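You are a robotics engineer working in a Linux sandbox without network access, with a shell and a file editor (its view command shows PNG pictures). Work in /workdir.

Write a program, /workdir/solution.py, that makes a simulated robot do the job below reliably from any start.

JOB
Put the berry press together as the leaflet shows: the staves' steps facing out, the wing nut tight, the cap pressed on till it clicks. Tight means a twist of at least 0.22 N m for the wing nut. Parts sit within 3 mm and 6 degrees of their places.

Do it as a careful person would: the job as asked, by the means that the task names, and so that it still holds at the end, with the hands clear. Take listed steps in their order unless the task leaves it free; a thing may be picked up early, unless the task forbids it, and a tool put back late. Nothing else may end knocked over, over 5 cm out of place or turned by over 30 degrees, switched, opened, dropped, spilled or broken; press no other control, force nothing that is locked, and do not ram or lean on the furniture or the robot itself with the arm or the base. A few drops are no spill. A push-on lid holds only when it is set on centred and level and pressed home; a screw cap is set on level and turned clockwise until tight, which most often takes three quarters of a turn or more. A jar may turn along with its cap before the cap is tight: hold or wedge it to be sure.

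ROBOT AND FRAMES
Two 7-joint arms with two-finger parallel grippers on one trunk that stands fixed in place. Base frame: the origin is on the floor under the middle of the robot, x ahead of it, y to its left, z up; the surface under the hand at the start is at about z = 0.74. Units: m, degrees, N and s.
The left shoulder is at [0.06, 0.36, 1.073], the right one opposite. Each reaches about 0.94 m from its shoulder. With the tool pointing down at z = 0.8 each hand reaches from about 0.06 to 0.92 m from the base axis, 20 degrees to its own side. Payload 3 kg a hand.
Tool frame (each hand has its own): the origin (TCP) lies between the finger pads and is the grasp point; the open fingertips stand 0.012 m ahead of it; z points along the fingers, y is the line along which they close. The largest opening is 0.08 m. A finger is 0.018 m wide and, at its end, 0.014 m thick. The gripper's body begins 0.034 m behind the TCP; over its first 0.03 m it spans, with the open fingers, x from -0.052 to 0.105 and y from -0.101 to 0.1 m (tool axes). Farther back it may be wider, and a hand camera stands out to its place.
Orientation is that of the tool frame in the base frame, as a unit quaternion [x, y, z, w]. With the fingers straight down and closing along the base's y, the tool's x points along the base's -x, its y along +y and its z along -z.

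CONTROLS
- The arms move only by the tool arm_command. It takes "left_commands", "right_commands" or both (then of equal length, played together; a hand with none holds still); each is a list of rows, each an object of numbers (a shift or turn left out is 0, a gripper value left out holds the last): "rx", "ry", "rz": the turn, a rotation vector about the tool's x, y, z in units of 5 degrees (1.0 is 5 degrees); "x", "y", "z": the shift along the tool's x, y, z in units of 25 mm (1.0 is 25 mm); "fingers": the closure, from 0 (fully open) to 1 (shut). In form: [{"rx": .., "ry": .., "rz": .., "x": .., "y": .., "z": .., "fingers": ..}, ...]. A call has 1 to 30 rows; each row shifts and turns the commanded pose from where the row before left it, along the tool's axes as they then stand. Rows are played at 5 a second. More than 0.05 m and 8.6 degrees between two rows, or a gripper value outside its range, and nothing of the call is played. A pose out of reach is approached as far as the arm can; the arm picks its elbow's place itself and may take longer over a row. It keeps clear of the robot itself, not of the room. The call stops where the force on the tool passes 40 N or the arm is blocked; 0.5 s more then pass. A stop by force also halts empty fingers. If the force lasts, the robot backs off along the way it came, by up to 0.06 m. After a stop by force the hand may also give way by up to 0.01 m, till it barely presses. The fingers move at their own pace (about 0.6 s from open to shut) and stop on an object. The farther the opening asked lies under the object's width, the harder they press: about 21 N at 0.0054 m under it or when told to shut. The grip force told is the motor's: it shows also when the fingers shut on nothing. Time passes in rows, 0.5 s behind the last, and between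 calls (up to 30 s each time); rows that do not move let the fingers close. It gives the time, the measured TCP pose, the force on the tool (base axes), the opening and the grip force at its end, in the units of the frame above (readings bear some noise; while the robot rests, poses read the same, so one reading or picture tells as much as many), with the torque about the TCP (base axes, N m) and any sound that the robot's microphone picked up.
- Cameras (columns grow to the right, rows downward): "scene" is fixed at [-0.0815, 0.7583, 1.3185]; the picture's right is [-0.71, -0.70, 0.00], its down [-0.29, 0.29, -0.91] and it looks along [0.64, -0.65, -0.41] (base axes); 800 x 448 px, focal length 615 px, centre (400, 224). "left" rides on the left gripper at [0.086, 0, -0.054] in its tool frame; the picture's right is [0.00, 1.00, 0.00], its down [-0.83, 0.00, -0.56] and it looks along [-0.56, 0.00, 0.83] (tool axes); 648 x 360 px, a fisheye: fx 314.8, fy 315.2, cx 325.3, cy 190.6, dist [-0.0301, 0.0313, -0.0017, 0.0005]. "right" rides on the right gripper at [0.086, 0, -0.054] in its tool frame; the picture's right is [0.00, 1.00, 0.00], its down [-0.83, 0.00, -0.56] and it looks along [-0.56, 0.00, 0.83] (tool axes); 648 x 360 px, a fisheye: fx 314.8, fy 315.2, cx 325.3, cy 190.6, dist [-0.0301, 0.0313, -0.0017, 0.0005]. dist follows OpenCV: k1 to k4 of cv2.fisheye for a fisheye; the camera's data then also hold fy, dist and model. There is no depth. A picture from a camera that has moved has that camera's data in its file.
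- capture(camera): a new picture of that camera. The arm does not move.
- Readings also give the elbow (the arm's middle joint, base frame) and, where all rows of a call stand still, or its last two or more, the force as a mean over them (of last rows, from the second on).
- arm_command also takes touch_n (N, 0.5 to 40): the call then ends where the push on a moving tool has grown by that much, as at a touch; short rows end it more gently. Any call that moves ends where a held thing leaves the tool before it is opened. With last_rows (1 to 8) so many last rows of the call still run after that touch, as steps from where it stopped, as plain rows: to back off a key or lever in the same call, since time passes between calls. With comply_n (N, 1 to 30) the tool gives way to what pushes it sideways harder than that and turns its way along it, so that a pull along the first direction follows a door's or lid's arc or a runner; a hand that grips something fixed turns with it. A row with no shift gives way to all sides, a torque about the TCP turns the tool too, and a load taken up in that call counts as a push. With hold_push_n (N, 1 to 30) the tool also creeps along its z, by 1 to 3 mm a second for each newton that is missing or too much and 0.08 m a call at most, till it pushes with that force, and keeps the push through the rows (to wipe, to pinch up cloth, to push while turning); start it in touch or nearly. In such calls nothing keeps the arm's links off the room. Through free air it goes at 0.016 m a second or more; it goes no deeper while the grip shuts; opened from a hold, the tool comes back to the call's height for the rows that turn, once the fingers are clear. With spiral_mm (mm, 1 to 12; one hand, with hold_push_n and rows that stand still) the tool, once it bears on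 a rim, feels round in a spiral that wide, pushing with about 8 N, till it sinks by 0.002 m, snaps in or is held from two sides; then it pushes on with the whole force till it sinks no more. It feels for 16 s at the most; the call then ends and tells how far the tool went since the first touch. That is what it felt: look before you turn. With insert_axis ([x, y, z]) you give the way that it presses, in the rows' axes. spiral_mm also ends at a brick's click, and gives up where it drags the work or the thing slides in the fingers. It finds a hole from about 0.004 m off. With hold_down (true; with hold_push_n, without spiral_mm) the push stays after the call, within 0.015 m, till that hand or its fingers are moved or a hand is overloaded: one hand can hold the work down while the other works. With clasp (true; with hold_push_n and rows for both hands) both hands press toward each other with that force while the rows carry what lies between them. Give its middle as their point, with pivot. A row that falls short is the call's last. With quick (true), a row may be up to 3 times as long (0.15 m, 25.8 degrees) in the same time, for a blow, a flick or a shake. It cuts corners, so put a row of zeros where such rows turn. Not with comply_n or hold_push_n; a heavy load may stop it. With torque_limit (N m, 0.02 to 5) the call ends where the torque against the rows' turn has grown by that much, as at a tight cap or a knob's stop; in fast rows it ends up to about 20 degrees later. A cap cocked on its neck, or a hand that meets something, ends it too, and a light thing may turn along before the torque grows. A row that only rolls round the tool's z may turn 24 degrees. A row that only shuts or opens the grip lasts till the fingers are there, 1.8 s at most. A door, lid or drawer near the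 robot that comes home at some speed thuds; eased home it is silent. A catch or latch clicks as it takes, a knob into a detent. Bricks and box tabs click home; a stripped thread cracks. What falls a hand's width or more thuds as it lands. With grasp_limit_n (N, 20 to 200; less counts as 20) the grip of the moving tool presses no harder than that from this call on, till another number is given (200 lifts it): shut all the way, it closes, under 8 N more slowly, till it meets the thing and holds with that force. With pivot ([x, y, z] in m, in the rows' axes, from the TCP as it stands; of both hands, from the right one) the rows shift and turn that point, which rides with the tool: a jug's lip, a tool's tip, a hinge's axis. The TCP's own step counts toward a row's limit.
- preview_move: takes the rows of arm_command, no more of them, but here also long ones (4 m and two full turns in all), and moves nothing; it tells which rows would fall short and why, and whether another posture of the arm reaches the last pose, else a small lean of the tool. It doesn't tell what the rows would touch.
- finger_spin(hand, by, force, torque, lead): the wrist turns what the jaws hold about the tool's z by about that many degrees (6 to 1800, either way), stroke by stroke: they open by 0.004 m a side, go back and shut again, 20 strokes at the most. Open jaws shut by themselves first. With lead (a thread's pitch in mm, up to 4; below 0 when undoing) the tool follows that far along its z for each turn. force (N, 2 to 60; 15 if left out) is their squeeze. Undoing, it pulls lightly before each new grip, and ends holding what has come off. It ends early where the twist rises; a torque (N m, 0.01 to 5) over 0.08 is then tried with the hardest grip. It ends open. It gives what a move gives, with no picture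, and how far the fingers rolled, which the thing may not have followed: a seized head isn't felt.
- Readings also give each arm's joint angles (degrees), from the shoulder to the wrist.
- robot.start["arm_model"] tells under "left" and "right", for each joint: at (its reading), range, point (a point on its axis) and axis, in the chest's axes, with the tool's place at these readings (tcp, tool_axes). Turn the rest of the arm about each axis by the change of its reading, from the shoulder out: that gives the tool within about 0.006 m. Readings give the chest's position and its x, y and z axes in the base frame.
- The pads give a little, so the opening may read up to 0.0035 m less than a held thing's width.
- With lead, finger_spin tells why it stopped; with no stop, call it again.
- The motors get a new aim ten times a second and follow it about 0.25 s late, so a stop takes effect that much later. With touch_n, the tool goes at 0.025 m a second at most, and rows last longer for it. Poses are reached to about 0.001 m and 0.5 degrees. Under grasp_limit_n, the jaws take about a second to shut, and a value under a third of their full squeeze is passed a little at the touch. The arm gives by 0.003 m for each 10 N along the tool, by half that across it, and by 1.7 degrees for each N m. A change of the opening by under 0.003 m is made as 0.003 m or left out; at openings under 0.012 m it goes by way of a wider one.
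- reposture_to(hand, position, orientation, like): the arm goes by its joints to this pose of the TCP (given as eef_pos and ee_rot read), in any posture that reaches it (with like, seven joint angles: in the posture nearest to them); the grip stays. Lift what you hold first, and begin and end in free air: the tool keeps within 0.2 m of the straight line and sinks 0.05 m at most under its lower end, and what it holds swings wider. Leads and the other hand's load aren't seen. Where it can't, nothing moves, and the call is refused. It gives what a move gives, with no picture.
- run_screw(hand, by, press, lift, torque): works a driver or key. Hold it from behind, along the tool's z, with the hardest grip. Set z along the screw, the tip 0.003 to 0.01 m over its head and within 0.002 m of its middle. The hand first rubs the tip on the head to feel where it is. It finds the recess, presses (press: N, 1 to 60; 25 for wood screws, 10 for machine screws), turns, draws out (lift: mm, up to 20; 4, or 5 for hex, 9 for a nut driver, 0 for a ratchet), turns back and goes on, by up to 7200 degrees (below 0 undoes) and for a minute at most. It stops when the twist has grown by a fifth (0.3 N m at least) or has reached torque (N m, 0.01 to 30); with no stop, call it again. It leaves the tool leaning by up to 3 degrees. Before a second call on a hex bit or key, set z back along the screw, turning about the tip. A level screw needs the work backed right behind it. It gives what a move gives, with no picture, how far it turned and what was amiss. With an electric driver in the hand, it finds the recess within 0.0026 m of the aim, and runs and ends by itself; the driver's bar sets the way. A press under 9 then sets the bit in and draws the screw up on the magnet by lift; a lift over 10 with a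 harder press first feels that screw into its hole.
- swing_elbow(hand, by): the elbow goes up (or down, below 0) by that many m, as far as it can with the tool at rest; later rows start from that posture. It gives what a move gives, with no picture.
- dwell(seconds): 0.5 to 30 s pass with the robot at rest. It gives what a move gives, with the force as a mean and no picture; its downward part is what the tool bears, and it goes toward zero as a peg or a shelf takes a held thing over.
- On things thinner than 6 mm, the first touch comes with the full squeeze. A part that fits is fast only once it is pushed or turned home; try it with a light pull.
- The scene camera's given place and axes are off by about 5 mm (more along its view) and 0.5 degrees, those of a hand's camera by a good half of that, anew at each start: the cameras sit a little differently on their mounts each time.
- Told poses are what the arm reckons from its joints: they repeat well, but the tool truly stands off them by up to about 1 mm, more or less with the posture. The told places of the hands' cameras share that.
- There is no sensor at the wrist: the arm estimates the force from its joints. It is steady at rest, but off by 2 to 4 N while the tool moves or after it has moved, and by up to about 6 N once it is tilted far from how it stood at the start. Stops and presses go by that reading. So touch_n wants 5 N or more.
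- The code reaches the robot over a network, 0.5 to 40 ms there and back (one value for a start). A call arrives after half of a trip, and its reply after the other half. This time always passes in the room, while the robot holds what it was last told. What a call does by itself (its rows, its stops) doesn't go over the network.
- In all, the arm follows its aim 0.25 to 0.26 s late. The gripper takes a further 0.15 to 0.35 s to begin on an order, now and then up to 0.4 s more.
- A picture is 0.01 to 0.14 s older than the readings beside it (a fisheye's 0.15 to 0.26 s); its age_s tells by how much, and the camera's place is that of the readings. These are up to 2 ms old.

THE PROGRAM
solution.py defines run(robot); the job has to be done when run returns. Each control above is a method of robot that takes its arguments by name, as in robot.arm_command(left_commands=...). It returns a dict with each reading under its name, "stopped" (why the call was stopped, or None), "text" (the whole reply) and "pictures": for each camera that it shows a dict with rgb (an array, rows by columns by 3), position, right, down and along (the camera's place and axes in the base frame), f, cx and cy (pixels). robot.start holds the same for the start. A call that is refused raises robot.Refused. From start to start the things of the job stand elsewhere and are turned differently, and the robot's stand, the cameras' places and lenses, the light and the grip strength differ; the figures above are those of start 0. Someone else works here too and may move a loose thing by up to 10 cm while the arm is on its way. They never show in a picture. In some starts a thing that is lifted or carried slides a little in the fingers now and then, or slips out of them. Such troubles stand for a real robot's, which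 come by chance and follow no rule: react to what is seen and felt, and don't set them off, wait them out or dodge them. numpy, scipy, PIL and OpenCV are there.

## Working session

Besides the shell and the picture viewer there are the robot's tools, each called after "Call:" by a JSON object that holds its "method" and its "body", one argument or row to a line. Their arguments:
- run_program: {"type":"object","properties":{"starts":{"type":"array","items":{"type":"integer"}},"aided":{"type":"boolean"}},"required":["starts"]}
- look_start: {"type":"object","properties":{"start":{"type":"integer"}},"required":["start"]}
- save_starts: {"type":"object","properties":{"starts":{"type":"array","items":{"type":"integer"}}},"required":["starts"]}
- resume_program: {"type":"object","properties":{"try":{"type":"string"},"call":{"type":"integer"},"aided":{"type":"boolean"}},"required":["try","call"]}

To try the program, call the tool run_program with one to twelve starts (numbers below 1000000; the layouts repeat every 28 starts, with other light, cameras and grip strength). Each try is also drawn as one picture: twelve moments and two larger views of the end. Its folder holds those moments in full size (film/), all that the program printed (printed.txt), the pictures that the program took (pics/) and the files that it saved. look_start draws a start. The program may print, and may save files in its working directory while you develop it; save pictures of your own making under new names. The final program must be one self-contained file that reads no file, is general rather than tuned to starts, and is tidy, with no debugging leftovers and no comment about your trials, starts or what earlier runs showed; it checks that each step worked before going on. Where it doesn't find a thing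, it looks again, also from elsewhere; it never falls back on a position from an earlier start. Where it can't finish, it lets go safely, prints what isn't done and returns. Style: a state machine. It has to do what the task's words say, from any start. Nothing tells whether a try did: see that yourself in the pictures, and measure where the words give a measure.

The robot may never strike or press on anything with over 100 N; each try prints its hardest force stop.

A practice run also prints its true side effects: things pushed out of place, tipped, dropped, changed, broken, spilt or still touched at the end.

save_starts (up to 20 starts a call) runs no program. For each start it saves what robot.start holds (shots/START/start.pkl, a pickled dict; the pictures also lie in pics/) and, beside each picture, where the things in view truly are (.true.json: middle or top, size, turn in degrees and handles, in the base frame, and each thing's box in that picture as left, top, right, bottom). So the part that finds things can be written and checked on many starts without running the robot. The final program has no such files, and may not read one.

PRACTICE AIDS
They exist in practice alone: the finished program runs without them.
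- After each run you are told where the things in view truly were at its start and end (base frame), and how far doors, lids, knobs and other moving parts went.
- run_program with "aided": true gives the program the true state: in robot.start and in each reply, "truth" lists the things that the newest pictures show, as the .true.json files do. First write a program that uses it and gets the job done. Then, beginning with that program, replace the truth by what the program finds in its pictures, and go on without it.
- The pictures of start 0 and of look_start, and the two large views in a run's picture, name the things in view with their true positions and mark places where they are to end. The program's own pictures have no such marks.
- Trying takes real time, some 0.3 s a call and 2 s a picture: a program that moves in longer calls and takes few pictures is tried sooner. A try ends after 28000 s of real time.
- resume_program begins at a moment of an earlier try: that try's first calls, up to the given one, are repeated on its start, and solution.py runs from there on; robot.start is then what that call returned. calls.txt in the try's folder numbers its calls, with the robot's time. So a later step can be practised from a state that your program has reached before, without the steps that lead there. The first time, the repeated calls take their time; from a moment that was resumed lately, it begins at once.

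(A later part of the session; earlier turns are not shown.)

```bash
cd /workdir; python3 - <<'E'
from PIL import Image
import glob
fs=sorted(glob.glob('runs/041_start215/film/*.png'))[3:11]
M=Image.new('RGB',(400*4,300*2))
for i,f in enumerate(fs):
    M.paste(Image.open(f).crop((230,170,390,290)).resize((400,300),Image.LANCZOS),((i%4)*400,(i//4)*300))
M.save('o.png')
E
cat src/j_job.py | sed -n 1,420p
```

```text
# ---------------------------------------------------------------- judging what a view shows

IN_HAND = spread((0.4, 0.8, 1.5), (0.2, 0.7, 2))
ROCKED = spread((0.4, 0.8, 1.5), (2, 0.7, 2))
SWUNG = spread((1.5, 0.8, 3), (0.2, 5, 2))
NEARLY_FIXED = spread((1.5, 1.5, 1), (0, 0, 1))
ON_SPINDLE = spread((0.3, 0.3, 2), (0, 0, 8))
IN_SEAT = spread((1, 1, 2), (1.5, 1.5, 3))


def in_hand(load, view, others):
    """The held part as the view shows it. A view can't tell a shift along its rays, so the plainest slide is taken."""
    frame = flat_pose(*view.tool[:3, 3], yaw_of(view.tool))
    local = inverse(frame) @ view.tool @ load.where

    def fitted(freedom, downward=(0,), swings=(0,), rocks=((0, 0),)):
        slides = [pose((0, 0, -z * MM), turn("y", swing) @ turn("xz", rock))
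                  for z, swing, rock in itertools.product(downward, swings, rocks)]
        return best_fit([Thing(load.kind, frame @ slide @ local) for slide in slides], [view], others, freedom, frame)

    plain = fitted(IN_HAND)
    held = unless_beaten(plain, fitted(IN_HAND, (-4, 0, 4, 8, 12)))
    if load.kind is NUT or (load.kind is STAVE and abs(local[1, 1]) > 0.7):  # these can rock between the pads
        held = unless_beaten(held, fitted(ROCKED, (0, 4, 8), rocks=((0, -8), (0, 8), (-5, 0), (5, 0))))
    if plain.agreement < 0.5:
        held = unless_beaten(held, fitted(SWUNG, (-8, -3, 2, 7, 13), range(-30, 31, 10)))
    return held


def is_hidden(thing, view, others):
    """Whether the others hide much of what the view would show of a thing."""
    return rate(thing, [view], others).shown <= 0.7 * rate(thing, [view], []).shown


def is_near(thing, where):
    """Whether a thing is at that pose, or at one that looks the same."""
    angle = min(angle_between(thing.where, twin) for twin in where @ same_poses(thing.kind))
    return (norm(thing.middle - apply(where, thing.kind.shape.middle)) < 4 * MM
            and angle < (6 if thing.kind in (RING, STAVE, HOOP) else 14))


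def is_seated(thing, views, others):
    """Whether the views show the part where it is thought to sit, and not stuck higher up."""
    higher = [Thing(thing.kind, raised(thing.where, rise * MM)) for rise in (5, 11, 18)]
    seen = unless_beaten(best_fit([thing], views, others, IN_SEAT), best_fit(higher, views, others, IN_SEAT))
    return seen.agreement > DOUBTED and is_near(seen, thing.where)


def bench_views(arm, turns):
    """Poses from which to see the arm's half of the bench; each further turn looks from elsewhere."""
    spots = ((0.50, 0.44, 10), (0.72, 0.48, 0), (0.82, 0.32, -10), (0.68, 0.18, 0), (0.50, 0.16, 10))
    yaw, back = ((0, 0), (-80, 0.06), (-160, 0.12))[turns % 3]
    return [pose((x - back, arm.sign * y, 1.04), tool_axes(arm.sign * yaw, 0 if yaw else lean)) for x, y, lean in spots]


def press_views(arm, base, turns):
    """Poses from which to see the press from all sides."""
    sides = ((40, 0, 0.05, 0.99), (-30, -15, 0.12, 1.0), (-100, 0, 0.05, 1.02), (-170, 0, 0.05, 0.99))
    yaws = [arm.sign * (yaw + 25 * (turns % 3)) for yaw, *_ in sides]
    return [pose(base.where[:3, 3] * (1, 1, 0) - heading(yaw) * back + height * UP, tool_axes(yaw, lean))
            for yaw, (_, lean, back, height) in zip(yaws, sides)]


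# ---------------------------------------------------------------- the job

MOST_MISHAPS = 25
MOST_TRIPS = 45
MOST_STROKES = 40
HARD = 7.0
VIEWING = 75 * MM
WELL_IN = 14 * MM
FREE_FALL = 9 * MM  # the highest that a part is let go over the bench
TRIES = np.array([(0, 0), (0, 0), (2, 0), (-2, 0), (0, 2), (0, -2), (4, 0), (-4, 0)]) * MM
PITCH = 2 * MM
NUT_TIGHT_Z = TABLE_Z + 151 * MM
NEARLY_DOWN = 4 * MM
WINGS, WING_SPAN = 13 * MM * UP, 68 * MM
TWIST_NM = 0.45


class Job:
    """The state machine. Each state is a method that returns the next one; a mishap leads to recover."""

    def __init__(self, robot):
        self.robot = robot
        self.arms = [Arm(robot, "left"), Arm(robot, "right")]
        self.arm, self.base, self.trip = self.arms[0], None, None
        self.fixed, self.seated, self.loose = [], [], []
        self.views, self.doubts, self.tried, self.hardness = [], [], [], {}
        self.mishaps = self.trips = self.searches = self.misses = self.strokes = 0
        self.stalled = self.tight = self.clicked = False

    def run(self):
        state = self.locate
        while state:
            try:
                state = state()
            except (Mishap, self.robot.Refused) as mishap:
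                print(f"{state.__name__}: {mishap}")
                self.mishaps += 1
                if self.mishaps < MOST_MISHAPS:
                    state = self.recover
                else:
                    state = self.finish if self.mishaps < MOST_MISHAPS + 2 else None
        undone = [f"{kind.name} not on" for kind in self.wanting]
        undone += ["wing nut not tight"] * (not self.tight) + ["cap not clicked home"] * (not self.clicked)
        print("NOT DONE: " + ", ".join(undone) if undone else "The press is together.")

    # ------------------------------------------------------------ what is known

    @property
    def things(self):
        return [*self.fixed, *self.seated, *self.loose]

    @property
    def room(self):
        return Room(self.things)

    @property
    def wanting(self):
        """The parts still to go on, in the leaflet's order."""
        kinds = list(LEAFLET_ORDER)
        for thing in self.seated:
            kinds.remove(thing.kind)
        return kinds

    @property
    def choices(self):
        """How many ways to weigh for a trip: more of them while nothing gets onto the press."""
        return 6 + 2 * len(self.tried)

    def engage(self, arm):
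        """Makes an arm the one at work, with the other out of its way."""
        for other in without(self.arms, arm):
            self.arm = other
            other.park(self.room)
        self.arm = arm
        if abs(arm.joints[2]) > 35:
            arm.park(self.room)

    def look_from(self, arm, poses):
        self.engage(arm)
        views, room = [], self.room
        for where in map(arm.within_reach, poses):
            if find_route(arm.chain, arm.joints, arm.tool, where, room, FULL_OPENING):
                arm.travel(where, room, FULL_OPENING)
                views.append(arm.look())
        if not views:
            raise Mishap("there is no place to look from")
        return views

    def hull(self, height):
        """What the views show over the bench as far as the arms reach, besides the known things."""
        x, y = self.base.where[:2, 3]
        return Hull(self.views, self.things, (x - 0.445, y - 0.72, TABLE_Z), (1.03, y + 0.72, TABLE_Z + height))

    def doubt(self, thing):
        """Calls for a new survey, unless one has found the thing at this place after the same doubt."""
        if all(norm(thing.middle - place) > 8 * MM for place in self.doubts):
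            self.doubts.append(thing.middle)
            raise Mishap(f"the {thing.kind.name} isn't seen where it was")

    # ------------------------------------------------------------ states: finding things

    def locate(self):
        """Finds the press's base and the leaflet, and calibrates both cameras on the base."""
        wide = [self.look_from(arm, bench_views(arm, self.mishaps)) for arm in self.arms]
        middle = [views[-1] for views in wide]
        hull = Hull(middle, [], (0.45, -0.35, TABLE_Z), (0.95, 0.35, TABLE_Z + 0.06))
        found = find(BASE, 1, hull, middle, [], believed=0.25)
        if not found:
            raise Mishap("the base isn't seen")
        base, close = found[0], {}
        for arm, views in zip(self.arms[::-1], wide[::-1]):
            close[arm] = self.look_from(arm, press_views(arm, found[0], self.mishaps))[::-1] + views[-2:]
            base = calibrate(arm.camera, base, close[arm])
        views = [view for views in close.values() for view in views]
        twins = [fit(Thing(BASE, base.where @ flat_pose(0, 0, 0, yaw)), views[:4], [], ON_BENCH)
                 for yaw in range(0, 360, 15)]
        base = max(twins, key=lambda twin: rate(twin, views, []).evidence)
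        where, _ = [calibrate(arm.camera, base, close[arm]).where for arm in self.arms]
        base = best_fit([Thing(BASE, raised(where, TABLE_Z - where[2, 3]))], views, [], ON_BENCH)
        if base.agreement < DOUBTED:
            raise Mishap("the base isn't seen clearly")
        self.views = views + [view for views in wide for view in views[:-2]]
        leaflet = find_leaflet(base, nearest_views(apply(base.where, (0.2, 0.03, 0.03)), self.views, 8))
        self.base, self.fixed = base, [base, leaflet, Thing(WALLS, base.where)]
        return self.take_stock

    def survey(self):
        """Looks at the whole bench anew."""
        self.views = []
        for arm in (self.arm, *without(self.arms, self.arm)):
            poses = press_views(arm, self.base, self.searches)[::-1] + bench_views(arm, self.searches)[::-1]
            self.views += self.look_from(arm, poses)
        return self.take_stock

    def take_stock(self):
        """Checks the seated parts that nothing holds down yet, and finds all loose things in the views."""
        self.loose = []
        for thing in self.seated[1:] if self.seated and self.seated[-1].kind is STAVE else self.seated[-1:]:
            if not is_seated(thing, nearest_views(thing.middle, self.views, 5), without(self.things, thing)):
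                self.seated.remove(thing)
        self.loose = find(RACK, 1, self.hull(0.03), self.views, self.things)
        hull = self.hull(0.21)
        sought = sorted(self.wanting, key=lambda kind: -kind.shape.area) + [RACK] * (not self.loose)
        for resting, kind in itertools.product((True, False), dict.fromkeys(sought)):
            if kind in sought and kind is not RACK:
                for thing in find(kind, sought.count(kind), hull, self.views, self.things, resting):
                    sought.remove(kind)
                    self.enter(thing)
        built = built_press(self.base)
        self.hardness = {thing: hardness(self.arms, thing, [thing, *self.fixed, *built[:last_step(thing.kind)]])
                         for thing in self.loose if thing.kind in GRIPS}
        self.searches = self.searches + 1 if sought else 0
        if self.searches % 3:
            raise Mishap("not seen: " + ", ".join(kind.name for kind in sought))
        return self.choose

    def enter(self, thing):
        """Notes a thing that was found: as seated if it is the next part and at a seat, else as loose."""
        if thing.kind in self.wanting[:1]:
            for seat in seat_goal(thing.kind, self.base, self.seated).poses:
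                if thing.kind is NUT:
                    seat[2, 3] = np.clip(thing.where[2, 3], NUT_TIGHT_Z, seat[2, 3])
                if is_near(thing, seat):
                    return self.seated.append(Thing(thing.kind, seat))
        self.loose.append(thing)

    # ------------------------------------------------------------ states: one part's trip

    def errands(self, kind):
        """Pairs of a thing and a way to deal with it, the most pressing first.

        A thing that the growing press would shut in goes first. One that can't go straight on is set down for a better
        grip, or else dragged into the open, or else its neighbours are moved away.
        """
        def ways(thing):
            gaps = {other: norm(thing.middle - other.middle) for other in without(movable, thing)}
            standing = thing.kind is STAVE and thing.upright
            return ([(thing, self.to_press)] * (thing in due) + [(thing, self.to_bench)]
                    + [(thing, self.dragged)] * (not standing)
                    + [(other, self.to_bench) for other in sorted(gaps, key=gaps.get) if gaps[other] < 0.17])

        movable = sorted((thing for thing in self.loose if thing in self.hardness), key=self.hardness.get, reverse=True)
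        due = [thing for thing in movable if thing.kind is kind]
        pressing = [thing for thing in movable if self.hardness[thing] > HARD or (thing in due and not thing.upright)]
        return dict.fromkeys(itertools.chain(*map(ways, pressing), [(thing, self.to_press) for thing in due],
                                             *map(ways, due), [(thing, self.dragged) for thing in due]))

    def bench_goal(self, thing):
        return bench_goal(thing.kind, thing.middle, self.base, Room(without(self.things, thing)))

    def to_press(self, thing):
        """Trips to the seats that no loose thing lies across."""
        goal, strays = seat_goal(thing.kind, self.base, self.seated), Room(without(self.loose, thing)).points
        shaft = thing.kind.shape.bounds + np.array([(2, 2, 2), (-2, -2, 100)]) * MM
        goal.costs[[not box_gaps(apply(inverse(seat), strays), shaft).all() for seat in goal.poses]] = np.inf
        return trips(self.arms, thing, goal, self.things, self.choices)

    def to_bench(self, thing):
        return trips(self.arms, thing, self.bench_goal(thing), self.things, self.choices)

    def dragged(self, thing):
        return drags(self.arms, thing, self.things)

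    def is_passable(self, trip, from_home=True):
        """Whether the arm has a way to the part, and on to the goal."""
        arm, grip, others = trip.arm, trip.grip, Room(without(self.things, trip.thing))
        joints, start = (arm.home_joints, arm.home) if from_home else (arm.joints, arm.tool)
        there = find_route(arm.chain, joints, start, trip.entry, self.room, FULL_OPENING, over=VIEWING, slack=2)
        if not there:
            return False
        if not trip.goal:
            slide = path_between(*trip.ends, step=0.02)
            return others.clears_arm(arm.chain, arm.chain.follow(there[1][None], slide[None])[0][0])
        return find_route(arm.chain, there[1], trip.pick, trip.over_target, others, grip.width, trip.load, slack=3)

    def dislike(self, trip):
        """The trip's cost, raised where its like has come to nothing: a drag once, a carry twice."""
        return trip.cost + 2 * max(0, sum(map(trip.is_like, self.tried)) - bool(trip.goal))

    def choose(self):
        """Decides on the next step."""
        if self.seated and self.seated[-1].kind is NUT and not self.tight:
            return self.straddle_nut
        if not self.wanting:
            return self.finish if self.clicked else self.press_cap
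        self.trips += 1
        if self.trips > MOST_TRIPS:
            return self.finish
        kind = self.wanting[0]
        for thing, way in self.errands(kind):
            self.trip = next(filter(self.is_passable, sorted(way(thing), key=self.dislike)), None)
            if self.trip:
                self.tried.append(self.trip)
                return self.approach
        self.searches += 1
        self.mishaps += 3
        raise Mishap(f"no {kind.name} can be taken")

    def approach(self):
        """Brings the hand over the part, and checks that it and its neighbours are where they were."""
        trip, thing, arm = self.trip, self.trip.thing, self.trip.arm
        self.engage(arm)
        if not self.is_passable(trip, from_home=False):
            arm.park(self.room)
        arm.travel(trip.entry, self.room, trip.grip.opening, over=VIEWING)
        view = arm.look()
        for other in without(self.loose, thing):
            if norm((other.middle - thing.middle)[:2]) < 0.2 and view.inside(view.project(other.middle), 25):
                rest = without(self.things, other)
                seen = rate(fit(other, [view], rest, ON_BENCH), [view], rest)
                if seen.shown > 0.6 and (seen.agreement < DOUBTED / 2 or norm(seen.middle - other.middle) > 10 * MM):
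                    self.doubt(other)
        others = without(self.things, thing)
        if thing.on_bench:
            seen = best_resting([thing], [view], others)
        else:
            seen = rate(fit(thing, [view, *nearest_views(thing.middle, self.views, 3)], others, ANYHOW), [view], others)
        if seen.agreement < DOUBTED or norm(seen.middle - thing.middle) > 10 * MM:
            self.doubt(thing)
        else:
            planned = thing.where
            thing.where = unless_beaten(seen, best_fit(look_alikes(seen), [view], others, ON_BENCH)).where
            trip.pick = thing.where @ inverse(planned) @ trip.pick
            if angle_between(thing.where, planned) > 15:
                return self.choose
        if pick_crowding(self.room, arm, trip.pick, trip.grip.opening, trip.grip.lead, SCRAPING) == np.inf:
            return self.choose
        return self.reach_down

    def reach_down(self):
        trip = self.trip
        if self.arm.feel_down(trip.pick, lead=trip.grip.lead) > 3 * MM:
            raise Mishap(f"the hand met something over the {trip.thing.kind.name}")
        return self.grasp if trip.goal else self.drag

    def drag(self):
        self.arm.drag((self.trip.ends[1] - self.trip.ends[0])[:3, 3])
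        return self.survey

    def grasp(self):
        trip, arm = self.trip, self.arm
        arm.set_fingers(0)
        if abs(arm.opening - trip.grip.width) > 4.5 * MM:
            arm.set_fingers(trip.grip.opening)
            arm.rise(0.0, trip.grip.lead)
            raise Mishap(f"the fingers didn't close on the {trip.thing.kind.name}")
        self.loose.remove(trip.thing)
        arm.holding, self.misses = True, 0
        return self.carry

    def carry(self):
        self.arm.travel(self.trip.over_target, self.room, self.trip.grip.width, self.trip.load)
        return self.line_up

    def see_load(self, view):
        """The held part as the view shows it, or else as it was last seen. A slide is noted in the grip."""
        trip = self.trip
        expected = Thing(trip.thing.kind, view.tool @ trip.load.where)
        if not is_hidden(expected, view, self.things):
            held = in_hand(trip.load, view, self.things)
            if held.agreement > DOUBTED:
                trip.hold = inverse(held.where) @ view.tool
                if norm(held.corners - expected.corners).max() > 3 * MM:
                    trip.grip.tool = trip.hold
            elif trip.goal.on_press:
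                raise Mishap(f"the {held.kind.name} isn't seen in the fingers")
        return Thing(expected.kind, view.tool @ inverse(trip.hold))

    def take_aim(self):
        """Sees how the part is held and where its goal is.

        Returns the tool's pose with the part at the goal, and how far over that it has to be let go.
        """
        trip, view = self.trip, self.arm.look()
        held, target = self.see_load(view), trip.target
        drops = trip.goal.drops if trip.goal.on_press else (trip.goal.drops[0], FREE_FALL)
        rise, cost = release_rise(self.room, target @ trip.hold, trip.grip.opening, drops, SCRAPING)
        if cost == np.inf or self.arm.chain.strain(trip.over_target[None])[0] == np.inf:
            raise Mishap(f"the {held.kind.name} has slid too far in the fingers")
        if trip.goal.on_press:
            anchor = self.seated[0] if held.kind is STAVE else self.base
            seen = fit(anchor, [view], [held, *without(self.things, anchor)], NEARLY_FIXED, reaches=(4, 2.5, 1.5, 1.5))
            target = seen.where @ inverse(anchor.where) @ target
        return target @ trip.hold, rise

    def line_up(self):
        """Brings the part from high up to just over its goal."""
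        placed, _ = self.take_aim()
        if self.arm.feel_down(raised(placed, self.trip.goal.hover)) > 3 * MM:
            return self.try_again
        return self.insert

    def insert(self):
        """Lowers the part into its goal; each further try goes in a little beside the first."""
        trip, arm, (placed, rise) = self.trip, self.arm, self.take_aim()
        aside = np.r_[TRIES[self.misses] * (0.6 if trip.thing.kind is STAVE else 1), rise]
        short = arm.feel_down(shifted(placed, turn("z", yaw_of(placed)) @ aside), step=2.5 * MM)
        if 2.5 * MM < short < trip.goal.hover - rise - WELL_IN:  # it only rubbed, and the hand has given way
            short = arm.feel_down(raised(arm.aim, -short), step=2.5 * MM)
        return self.try_again if short > 2.5 * MM and trip.goal.on_press else self.let_go

    def try_again(self):
        """Lifts a part that met something on its way in, till the camera has a clear view of it."""
        self.misses += 1
        self.arm.rise(max(8 * MM, self.trip.over_target[2, 3] + 45 * MM - self.arm.tool[2, 3]))
        if self.misses == len(TRIES):
            raise Mishap(f"the {self.trip.thing.kind.name} won't go in")
        return self.line_up

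    def let_go(self):
        """Opens the fingers, unless the part has stayed behind on its way in."""
        trip, arm = self.trip, self.arm
        if trip.goal.on_press:
            view = arm.look()
            if not is_hidden(Thing(trip.thing.kind, view.tool @ trip.load.where), view, self.things):
                held = in_hand(trip.load, view, self.things)
```

View /workdir/o.png

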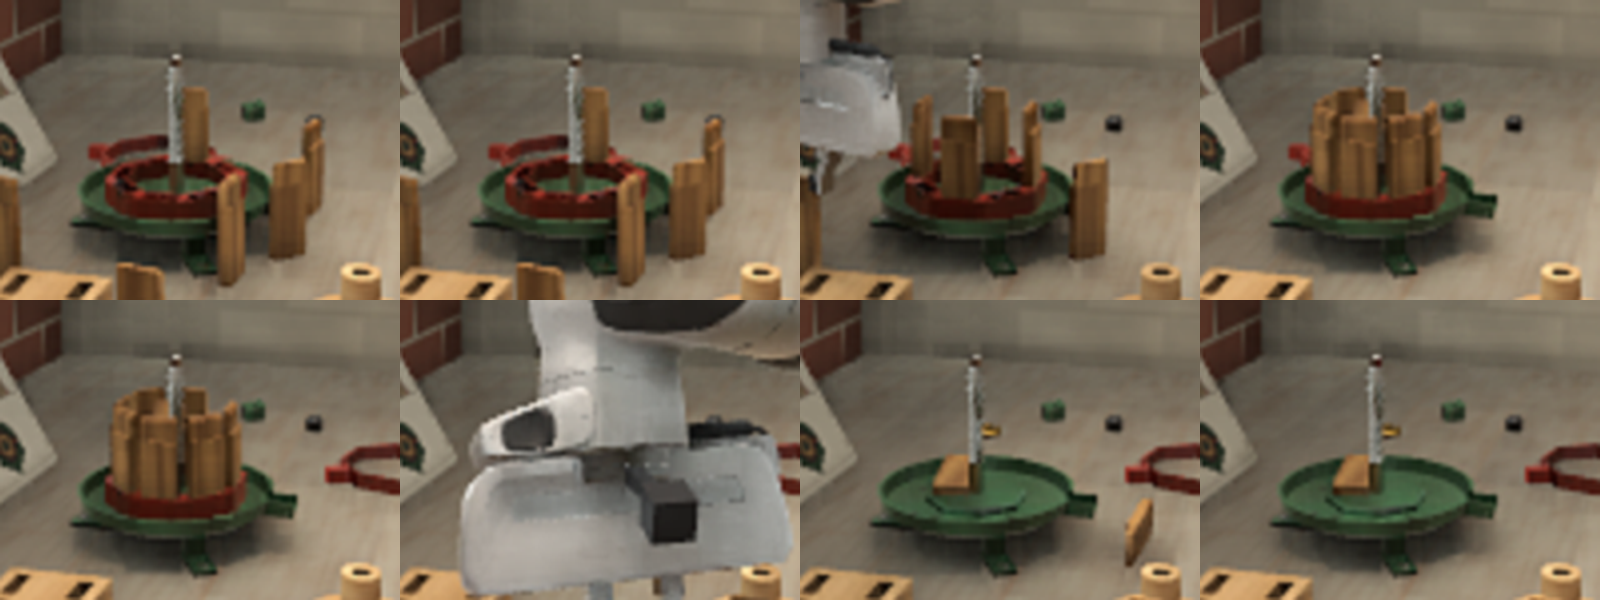

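```bash
cd /workdir; ls runs/041_start215/pics | head -8; python3 - <<'E'
import re
L=[l.split() for l in open('runs/041_start215/calls.txt')]
print(L[:3])
import glob
ps=sorted(glob.glob('runs/041_start215/pics/*.png')); print(len(ps))
caps=[(l[0],l[1]) for l in L if l[-1]=='capture']; print(len(caps))
print([(i,*c) for i,c in enumerate(caps) if 480<float(c[1])<1150])
print(ps[100:110])
E
sed -n 420,440p src/j_job.py; cat src/h_plan.py
```

```text
000_left.json
000_left.png
000_right.json
000_right.png
000_scene.json
000_scene.png
004_left.json
004_left.png
[['1', '2.8', 's', 'arm_command'], ['2', '5.3', 's', 'arm_command'], ['3', '5.4', 's', 'capture']]
333
330
[(75, '208', '482.2'), (76, '210', '487.6'), (77, '212', '490.7'), (78, '215', '493.7'), (79, '217', '503.7'), (80, '224', '522.3'), (81, '226', '525.6'), (82, '228', '528.9'), (83, '230', '532.2'), (84, '232', '534.8'), (85, '234', '537.3'), (86, '236', '539.7'), (87, '238', '542.2'), (88, '240', '544.6'), (89, '243', '552.7'), (90, '245', '556.0'), (91, '247', '559.2'), (92, '249', '562.5'), (93, '251', '565.4'), (94, '253', '567.8'), (95, '255', '570.3'), (96, '257', '572.7'), (97, '259', '575.1'), (98, '264', '615.1'), (99, '266', '621.2'), (100, '271', '640.9'), (101, '275', '651.5'), (102, '277', '657.4'), (103, '283', '668.7'), (104, '285', '672.0'), (105, '287', '675.2'), (106, '289', '678.5'), (107, '291', '681.4'), (108, '293', '683.8'), (109, '295', '686.2'), (110, '297', '688.6'), (111, '299', '691.1'), (112, '302', '699.1'), (113, '304', '702.4'), (114, '306', '705.7'), (115, '308', '708.9'), (116, '310', '711.6'), (117, '312', '714.0'), (118, '314', '716.5'), (119, '316', '718.9'), (120, '318', '721.3'), (121, '320', '749.7'), (122, '322', '752.9'), (123, '324', '756.2'), (124, '326', '759.5'), (125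, '328', '764.7'), (126, '330', '767.2'), (127, '332', '769.6'), (128, '334', '772.0'), (129, '336', '774.5'), (130, '340', '784.5'), (131, '342', '787.8'), (132, '344', '791.0'), (133, '346', '794.2'), (134, '348', '799.5'), (135, '350', '801.9'), (136, '352', '804.4'), (137, '354', '806.8'), (138, '356', '809.2'), (139, '360', '842.5'), (140, '365', '856.2'), (141, '368', '864.5'), (142, '371', '869.0'), (143, '374', '873.2'), (144, '377', '877.5'), (145, '380', '881.9'), (146, '383', '886.2'), (147, '386', '890.6'), (148, '390', '896.7'), (149, '393', '903.4'), (150, '396', '907.8'), (151, '399', '912.1'), (152, '402', '916.3'), (153, '405', '920.7'), (154, '408', '925.0'), (155, '411', '929.4'), (156, '415', '935.4'), (157, '418', '942.1'), (158, '421', '946.4'), (159, '424', '950.7'), (160, '427', '955.1'), (161, '430', '959.0'), (162, '433', '963.2'), (163, '436', '967.5'), (164, '440', '973.6'), (165, '443', '980.2'), (166, '446', '984.6'), (167, '449', '989.0'), (168, '452', '993.3'), (169, '455', '997.7'), (170, '458', '1002.2'), (171, '461', '1006.8'), (172, '465', '1012.9'), (173, '468', '1019.6'), (174, '471', '1023.9'), (175, '474', '1028.2'), (176, '477', '1032.6'), (177, '480', '1037.0'), (178, '483', '1041.4'), (179, '486', '1045.7'), (180, '490', '1051.9'), (181, '493', '1058.7'), (182, '496', '1063.1'), (183, '499', '1067.4'), (184, '502', '1071.8'), (185, '505', '1076.2'), (186, '508', '1080.6'), (187, '511', '1085.1'), (188, '515', '1091.3'), (189, '518', '1098.2'), (190, '521', '1102.6'), (191, '524', '1107.1'), (192, '527', '1111.6'), (193, '530', '1116.1'), (194, '533', '1120.7'), (195, '536', '1125.3'), (196, '540', '1131.9'), (197, '543', '1138.9'), (198, '545', '1142.1')]
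['runs/041_start215/pics/296_right.png', 'runs/041_start215/pics/302_left.png', 'runs/041_start215/pics/304_left.png', 'runs/041_start215/pics/310_right.png', 'runs/041_start215/pics/314_right.png', 'runs/041_start215/pics/316_right.png', 'runs/041_start215/pics/322_right.png', 'runs/041_start215/pics/324_right.png', 'runs/041_start215/pics/327_right.png', 'runs/041_start215/pics/329_right.png']
                held = in_hand(trip.load, view, self.things)
                local = inverse(trip.target) @ held.where
                if held.agreement > DOUBTED and (local[2, 3] > trip.goal.drops[1] + 3 * MM or tilt_of(local) > 8):
                    return self.try_again
        arm.set_fingers(trip.grip.opening)
        arm.rise(45 * MM, 0.0 if trip.goal.on_press else trip.grip.lead)
        return self.check if trip.goal.on_press else self.survey

    def check(self):
        """Sees that the part sits in its place."""
        placed, others = Thing(self.trip.thing.kind, self.trip.target), self.things
        self.seated.append(placed)
        if not is_seated(placed, [self.arm.look()], others):
            raise Mishap(f"the {placed.kind.name} isn't seen in its place")
        self.tried = []
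        return self.choose

    # ------------------------------------------------------------ states: the nut and the cap

    def hover_over(self, point, yaw=0.0):
        """Brings the better placed hand, open and upright, over a point; returns its pose at the point."""

# ---------------------------------------------------------------- grips, and where each part belongs

LEANS = (0, -6, 6, -12, 12, -18, 18, -24, 24, -35, 35, -45, 45)
CANTS = (0, -7, 7)
ALL_ROUND = range(-180, 180, 10)
LIFT = 0.12
LEAD = 35 * MM


class Grip:
    """A way to hold a part: the tool's pose in the part's frame, and the width between the pads.

    The tool may come canted to one side; the part then rocks into line as the fingers close. Where the part overhangs
    the fingers, they come and go along their own length, by the lead.
    """

    def __init__(self, tool, width, cost=0.0, cant=0.0, lead=0.0):
        self.tool, self.width, self.cost, self.cant, self.lead = tool, width, cost, pose(axes=turn("x", cant)), lead
        self.opening = min(width + 18 * MM, FULL_OPENING) if width else 0.0


def grips(point, width, yaws=(0,), leans=LEANS, cost=0.0, cants=(0,), lead=0.0):
    return [Grip(pose(np.array(point) * MM, tool_axes(yaw, lean)), width * MM, cost + abs(cant) / 3, cant, lead)
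            for yaw, lean, cant in itertools.product(yaws, leans, cants)]


def ring_grips(leans, cost=0.0, lead=0.0):
    """Across the ring's wall, leaning along it."""
    return [grip for yaw, lean in itertools.product((90, 270), leans)
            for grip in grips(heading(yaw) * np.sign(lean) * 2 + (55.5, 0, 21.5), 18, [yaw], [lean], cost, lead=lead)]


def stave_grips(height, leans, cost, cants=(0,)):
    """Across the stave's width and across its thickness, which is less over the step."""
    middle, thickness = (0, 11) if height < 74 else (-1.75, 7.5)
    return (grips((middle, 0, height), 34, (0, 180), leans, cost, cants)
            + grips((middle, 0, height), thickness, (90, 270), leans, cost + 0.7, cants))


# The grips from all round, and those with a lead, are for parts that have fallen over.
GRIPS = {
    RING: ring_grips((*LEANS, -40, 40, -50, 50)) + ring_grips((-40, 40, 45), 2.0, LEAD)
    + [Grip(RING.half_turn("x") @ grip.tool, grip.width, 2.0, lead=LEAD) for grip in ring_grips((0, 35, 40, 45))],
    STAVE: stave_grips(92, LEANS, 0.0, CANTS) + stave_grips(98, LEANS, 1.0, CANTS)
    + stave_grips(62, ALL_ROUND, 1.0, (0, -12, 12))
    + [grip for height in (12, 30, 47, 90) for grip in stave_grips(height, ALL_ROUND, 2.0)],
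    HOOP: grips((77, 0, 13), 14) + grips((77, 0, 13), 14, [180], cost=1.5)
    + [grip for wall in (45, 90, 135)
       for grip in grips(heading(wall) * 61 + 13 * UP, 3, (wall + 90, wall - 90), cost=2.0)],
    PLATE: grips((0, 0, 54), 32) + grips((0, 0, 42), 32, leans=ALL_ROUND, cost=2.0, lead=LEAD),
    SPACER: grips((0, 0, 25), 48) + grips((0, 0, 13), 48, leans=ALL_ROUND, cost=2.0),
    WASHER: grips((0, 0, 13), 38, leans=[0]) + grips((0, 0, 5), 38, cost=0.5),
    NUT: grips((0, 0, 16), 31.6, cants=CANTS) + grips((0, 0, 16), 31.6, (-30, -15, 15, 30), cost=1.5, cants=CANTS)
    + grips((0, 0, 13), 68, [90], ALL_ROUND, 2.0) + grips((0, 0, 10), 31.6, leans=ALL_ROUND, cost=2.5)
    + grips((0, 0, 13), 67, (70, 80, 100, 110), [lean for lean in ALL_ROUND if 30 < abs(lean) < 150], 3.0),
    CAP: grips((0, 0, 14), 22) + grips((0, 0, 8), 22, leans=ALL_ROUND, cost=2.0)}

# Heights over the bench (mm): where a part ends, the top of what it goes onto, and how far it may slide down by itself.
SPINDLE_TOP = 182.4
SEATS = {RING: (35, 43, 4.5), STAVE: (39, 59, 14.5), HOOP: (112, 134, 3), PLATE: (43, SPINDLE_TOP, 57),
         SPACER: (95, SPINDLE_TOP, 34), WASHER: (143, SPINDLE_TOP, 4), NUT: (162, SPINDLE_TOP, 1.5),
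         CAP: (175, SPINDLE_TOP, 1)}

# From how many degrees off a part surely settles upright, and into any of its other ways to rest.
SETTLES = {RING: (70, 0), STAVE: (0, 0), HOOP: (45, 0), PLATE: (50, 0), SPACER: (30, 20), WASHER: (45, 0),
           NUT: (30, 20), CAP: (20, 20)}


def same_poses(kind):
    """The turns that leave a part as it is."""
    spins = [flat_pose(0, 0, 0, 360 * k / kind.fold) for k in range(kind.fold)]
    return np.array(spins + [kind.half_turn("x") @ spin for spin in spins if kind.reversible])


class Goal:
    """Poses that a part may be put at, each at a cost. It is lined up at hover over one, let go between the drops."""

    def __init__(self, poses, costs, hover, drops, on_press):
        self.poses, self.costs = np.array(poses), np.array(costs, float)
        self.hover, self.drops, self.on_press = hover, drops, on_press


def seat_goal(kind, base, seated):
    height, entry, drop = np.array(SEATS[kind]) * MM
    if kind is STAVE:
        sockets = seated[0].where @ same_poses(RING) @ pose((55.5 * MM, 0, 4 * MM))
        poses = [socket for socket in sockets
                 if all(norm(thing.where[:3, 3] - socket[:3, 3]) > 0.02 for thing in seated[1:])]
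    else:
        height += sum(thing.kind is kind for thing in seated) * kind.shape.corners[:, 2].max()
        yaws = np.arange(0, 360, 10 if kind is NUT else 360 / kind.fold) + (90 if kind is HOOP else 0)
        poses = [base.where @ flat_pose(0, 0, height, yaw) for yaw in yaws]
    return Goal(poses, [0] * len(poses), entry + 7 * MM - height, (min(drop, 1.5 * MM), drop), True)


def built_press(base):
    """Every part at its place, in the leaflet's order."""
    seated = []
    for kind in LEAFLET_ORDER:
        seated.append(Thing(kind, seat_goal(kind, base, seated).poses[0]))
    return seated


def last_step(kind):
    return len(LEAFLET_ORDER) - LEAFLET_ORDER[::-1].index(kind)


def ways_to_set_down(kind):
    """Orientations to let a part go in, each with a cost that grows with how far from upright it comes to rest."""
    for tilt, spin in [(0, 0), *itertools.product(range(10, 181, 10), range(0, 360, 90))]:
        axes = turn("y", tilt) @ turn("z", spin)
        for rest in kind.rests:
            fall = min(tilt_of(axes @ twin[:3, :3].T @ rest.T) for twin in same_poses(kind))
            if fall < SETTLES[kind][rest is not kind.rests[0]] + 5:
                yield axes, tilt_of(rest) / 8 + fall / 15
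                break


def handiness(kind, spots, room):
    """How handy each spot would be for a part: with room round it, and well within reach."""
    free = room.tree.query(spots)[0] - kind.shape.radius
    return 6 * np.minimum(free, 0.1) - 2 * abs(spots[:, 0] - 0.53) - 4 * np.maximum(abs(spots[:, 1]) - 0.45, 0), free


def bench_goal(kind, near, base, room):
    """Free places on the bench from which a part can be taken with a better grip."""
    grid = itertools.product(np.arange(-0.3, -0.04, 0.025), np.arange(-0.5, 0.51, 0.025), [0.02])
    spots = apply(base.where, list(grid))
    merit, free = handiness(kind, spots, room)
    merit -= 0.5 * norm(spots - near) + 9 * (free < 0.02)
    ways, poses, costs = list(ways_to_set_down(kind)), [], []
    for _ in range(3):
        spot = spots[merit.argmax()]
        merit -= norm(spots - spot) < 0.12
        for (axes, cost), yaw in itertools.product(ways, range(0, 360, 30)):
            poses.append(kind.resting(turn("z", yaw) @ axes, *spot[:2]))
            costs.append(cost)
    return Goal(poses, costs, 15 * MM, (MM, MM if kind is STAVE else 6 * MM), False)


# ---------------------------------------------------------------- choosing a grip and a goal

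def cheapest(costs, extra):
    """The least of cost + extra(index), and its index. The extra is worked out only where it can matter."""
    best = (np.inf, None)
    for k in np.argsort(costs):
        if costs[k] >= best[0]:
            break
        best = min(best, (costs[k] + extra(k), k), key=lambda pair: pair[0])
    return best


def crowding(gap, tightest=TIGHTEST):
    return 3 * np.exp((TIGHTEST - gap) / (3 * MM)) if gap >= tightest else np.inf


def pointing_down(tools):
    return (tools[..., 2, 2] < -0.45) & (abs(tools[..., 2, 1]) < 0.6)


def pick_crowding(room, arm, tool, opening, lead=0.0, tightest=TIGHTEST):
    """The cost of the little room that the hand has on its way down to a pose."""
    gap = room.clearance(tool[None], opening)[0]
    if gap >= tightest:
        entry = backed(tool, lead)
        way = np.concatenate([path_between(tool, entry, step=0.012), column(entry, np.arange(0.015, 0.16, 0.02))])
        gap = min(gap, room.clearance(way, opening).min())
    if gap >= tightest and room.clears_arm(arm.chain, arm.chain.reach(tool[None])[0]):
        return crowding(gap, tightest)
    return np.inf


def release_rise(room, tool, opening, drops, tightest=TIGHTEST):
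    """How far over its goal a part has to be let go for the hand to stay clear, and the cost of that place."""
    least, most = drops
    if room.clearance(raised(tool, most)[None], opening)[0] < tightest:
        return most, np.inf
    rises = np.unique(np.maximum(most - np.array([0, 1, 2, 3, 4.5, 6, 9, 13, 20, 30]) * MM, least))[::-1]
    above = room.clearance(column(tool, most + np.arange(0.008, 0.16, 0.018)), opening).min()
    gaps = np.minimum.accumulate(np.minimum(above, room.clearance(column(tool, rises), opening)))
    costs = [crowding(gap, tightest) + (rise - least) / max(most, 10 * MM) for gap, rise in zip(gaps, rises)]
    return rises[gaps >= min(gaps[0] - 0.1 * MM, TIGHTEST)][-1], min(costs)


def best_place(arm, room, grip, goal):
    """The cost and the index of the best of the goal's poses for a part in this grip."""
    tools, costs = goal.poses @ grip.tool, np.full(len(goal.poses), np.inf)
    possible = pointing_down(tools) & (Room([]).clearance(raised(tools, goal.drops[1]), grip.opening) > TIGHTEST)
    if possible.any():
        costs[possible] = arm.chain.strain(tools[possible], max(goal.hover + 0.02, LIFT)) + goal.costs[possible]
    return cheapest(costs, lambda k: release_rise(room, tools[k], grip.opening, goal.drops)[1])


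def ways_to_pick(arms, thing, room, worth):
    """Costs, arms, grips and the tool's poses for taking a thing, the likeliest first, while under worth()."""
    twins, holds, trials = thing.where @ same_poses(thing.kind), GRIPS[thing.kind], []
    wanted = twins @ np.array([grip.tool @ grip.cant for grip in holds])[:, None]
    tips = np.array([hand_boxes(grip.opening)[0, 1:] for grip in holds])
    lifts = np.maximum(0, TABLE_Z + 1.7 * MM + (abs(wanted[..., 2, :3]) * tips).sum(2) - wanted[..., 2, 3])
    picks, possible = raised(wanted, lifts), pointing_down(wanted) & (lifts < 12 * MM)
    for arm in arms if possible.any() else ():
        strains = np.full(possible.shape, np.inf)
        strains[possible] = arm.chain.strain(picks[possible], LIFT)
        trials += [(strain + grip.cost, arm, grip, tools) for strain, grip, tools in zip(strains, holds, picks)]
    for costs, arm, grip, tools in sorted(trials, key=lambda trial: trial[0].min()):
        if costs.min() >= worth():
            break
        cost, twin = cheapest(costs, lambda k: pick_crowding(room, arm, tools[k], grip.opening, grip.lead))
        if twin is not None:
            hold = inverse(twins[twin]) @ tools[twin] @ grip.cant.T
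            yield cost, arm, Grip(hold, grip.width, lead=grip.lead), tools[twin]


def hardness(arms, thing, everything):
    """The cost of the easiest way to take a thing."""
    costs = [np.inf]
    for cost, *_ in ways_to_pick(arms, thing, Room(everything), lambda: min(costs)):
        costs.append(cost)
    return min(costs)


class Trip:
    """One part's way: the arm, its grip, the tool's pose to pick it, the goal and the pose chosen there.

    Without a goal, the part is dragged to that pose. Hold is the grip's pose as it was last seen.
    """

    def __init__(self, cost, thing, arm, grip, pick, goal, target):
        self.cost, self.thing, self.arm, self.grip = cost, thing, arm, grip
        self.pick, self.goal, self.target, self.hold = pick, goal, target, grip.tool
        self.ends = (pick, target @ grip.tool)

    def is_like(self, other):
        """Whether the same hand begins or ends both trips alike."""
        return self.arm is other.arm and any(angle_between(a, b) < 10 and norm((a - b)[:3, 3]) < 10 * MM
                                             for a, b in zip(self.ends, other.ends))

    @property
    def entry(self):
        return backed(self.pick, self.grip.lead)

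    @property
    def load(self):
        return Thing(self.thing.kind, inverse(self.grip.tool))

    @property
    def over_target(self):
        return raised(self.target @ self.grip.tool, self.goal.hover)


def trips(arms, thing, goal, everything, count):
    """The best few ways to take a thing to a goal."""
    others, found = Room(without(everything, thing)), []
    for cost, arm, grip, pick in ways_to_pick(arms, thing, Room(everything),
                                              lambda: found[count - 1].cost if len(found) >= count else np.inf):
        place_cost, target = best_place(arm, others, grip, goal)
        if target is not None and (not grip.lead or pick_crowding(others, arm, pick, grip.width) < np.inf):
            found.append(Trip(cost + place_cost, thing, arm, grip, pick, goal, goal.poses[target]))
            found.sort(key=lambda trip: trip.cost)
    return found


def clear_slides(thing, room):
    """Shifts along the bench that take a thing past all others, each with its gain in handiness; the best first.

    What seems to reach into the thing is taken to lie under it.
    """
    def is_clear(shift):
        return room.gap_to(shifted(thing.where, shift), inner, outside) > 0

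    inner, shifts = thing.kind.shape.bounds + np.array([[2], [-2]]) * MM, []
    outside = np.flatnonzero(box_gaps(apply(inverse(thing.where), room.points), inner))
    lengthwise = np.degrees(np.arctan2(*thing.where[1::-1, 2]))
    for direction in lengthwise + np.arange(0, 360, 15):
        way = [heading(direction) * length for length in np.arange(0.01, 0.26, 0.01)]
        shifts += list(itertools.takewhile(is_clear, way))[2::3]
    gains = handiness(thing.kind, thing.middle + np.array([(0, 0, 0), *shifts]), room)[0]
    return [(gains[k + 1] - gains[0], shifts[k]) for k in np.argsort(-gains[1:])]


def spots_on_top(thing):
    """Points just over a thing's top to drag it by, each with a cost. Pressed beyond its foot, it would tip."""
    skin, cloud = apply(thing.where, thing.kind.skin), apply(thing.where, thing.kind.cloud)
    tops = skin[thing.kind.skin_normals @ thing.where[2, :3] > 0.6]
    foot, around = cloud[cloud[:, 2] < cloud[:, 2].min() + 1.5 * MM], np.array([heading(yaw) for yaw in ALL_ROUND]).T
    for x, y, _ in tops[np.argsort(norm(tops - thing.middle))[::len(tops) // 14 + 1]]:
        point = np.array([x, y, cloud[norm(cloud[:, :2] - (x, y)) < 17 * MM, 2].max() + 4 * MM])
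        tips = ((foot - point) @ around).max(0).min() < 2 * MM
        yield point, (point[2] - TABLE_Z) / 0.02 + norm(point - thing.middle) / 0.03 + 4 * tips


def fingertips_at(point):
    """Poses of the tool with the lowest corner of its shut fingertips at a point."""
    for yaw, lean, cant in itertools.product(range(0, 360, 20), range(-45, 46, 15), range(-24, 25, 12)):
        axes = tool_axes(yaw, lean) @ turn("x", cant)
        yield pose(point - axes @ np.r_[(-9, -14) * np.sign(axes[2, :2].round(3)), 12] * MM, axes)


def drags(arms, thing, everything):
    """Ways to drag a thing that can't be gripped where it lies, two for each spot on it; if it can be, to a grip."""
    def frees(shift):
        moved = Thing(thing.kind, shifted(thing.where, shift))
        return hardness(arms, moved, [moved, *without(everything, thing)]) < np.inf

    def starts(point):
        tools = np.array(list(fingertips_at(point)))
        trials = [(strain, arm, tool) for arm in arms for strain, tool in zip(arm.chain.strain(tools, LIFT), tools)]
        for strain, arm, tool in sorted(trials, key=lambda trial: trial[0]):
            if strain < np.inf and pick_crowding(room, arm, tool, 0.0) < np.inf:
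                yield strain, arm, tool

    def ways(point, cost, slides):
        for strain, arm, tool in itertools.islice(starts(point), 12):
            ends = np.array([shifted(tool, shift) for _, shift in slides])
            for (gain, shift), end, end_strain in zip(slides, ends, arm.chain.strain(ends, LIFT)):
                if (end_strain < np.inf and pick_crowding(others, arm, end, 0.0) < np.inf
                        and others.clearance(path_between(tool, end, step=0.015), 0.0).min() > TIGHTEST):
                    grip = Grip(inverse(thing.where) @ tool, 0.0)
                    yield Trip(cost + strain - 8 * gain, thing, arm, grip, tool, None, shifted(thing.where, shift))
                    break

    room, others = Room(everything), Room(without(everything, thing))
    slides, found = clear_slides(thing, others), []
    for chosen in ([slide for slide in slides if frees(slide[1])], [slide for slide in slides if slide[0] > 0.03]):
        for point, cost in spots_on_top(thing) if chosen and not found else ():
            found += itertools.islice(ways(point, cost, chosen), 2)
    return found
```

```bash
cd /workdir; cat > pm.py <<'E'
# python pm.py RUN idx... : montage of the program's own pictures by capture index
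import sys,glob
from PIL import Image,ImageDraw
run=sys.argv[1]; L=[l.split() for l in open(f'runs/{run}/calls.txt')]; caps=[l for l in L if l[-1]=='capture']
ps=sorted([p for p in glob.glob(f'runs/{run}/pics/*.png') if '/000_' not in p],key=lambda p:int(p.split('/')[-1].split('_')[0]))
ix=[int(a) for a in sys.argv[2:]]; W,H=540,300; M=Image.new('RGB',(W*3,H*((len(ix)+2)//3)))
for k,i in enumerate(ix):
    im=Image.open(ps[i]).convert('RGB').resize((W,H),Image.LANCZOS); ImageDraw.Draw(im).text((5,5),f'{i} call {caps[i][0]} t{caps[i][1]} {ps[i].split("/")[-1]}',fill='yellow'); M.paste(im,((k%3)*W,(k//3)*H))
M.save('o.png')
E
python3 pm.py 041_start215 78 79 80 82 89 91 139 140 141
```

```text
(no output)
```

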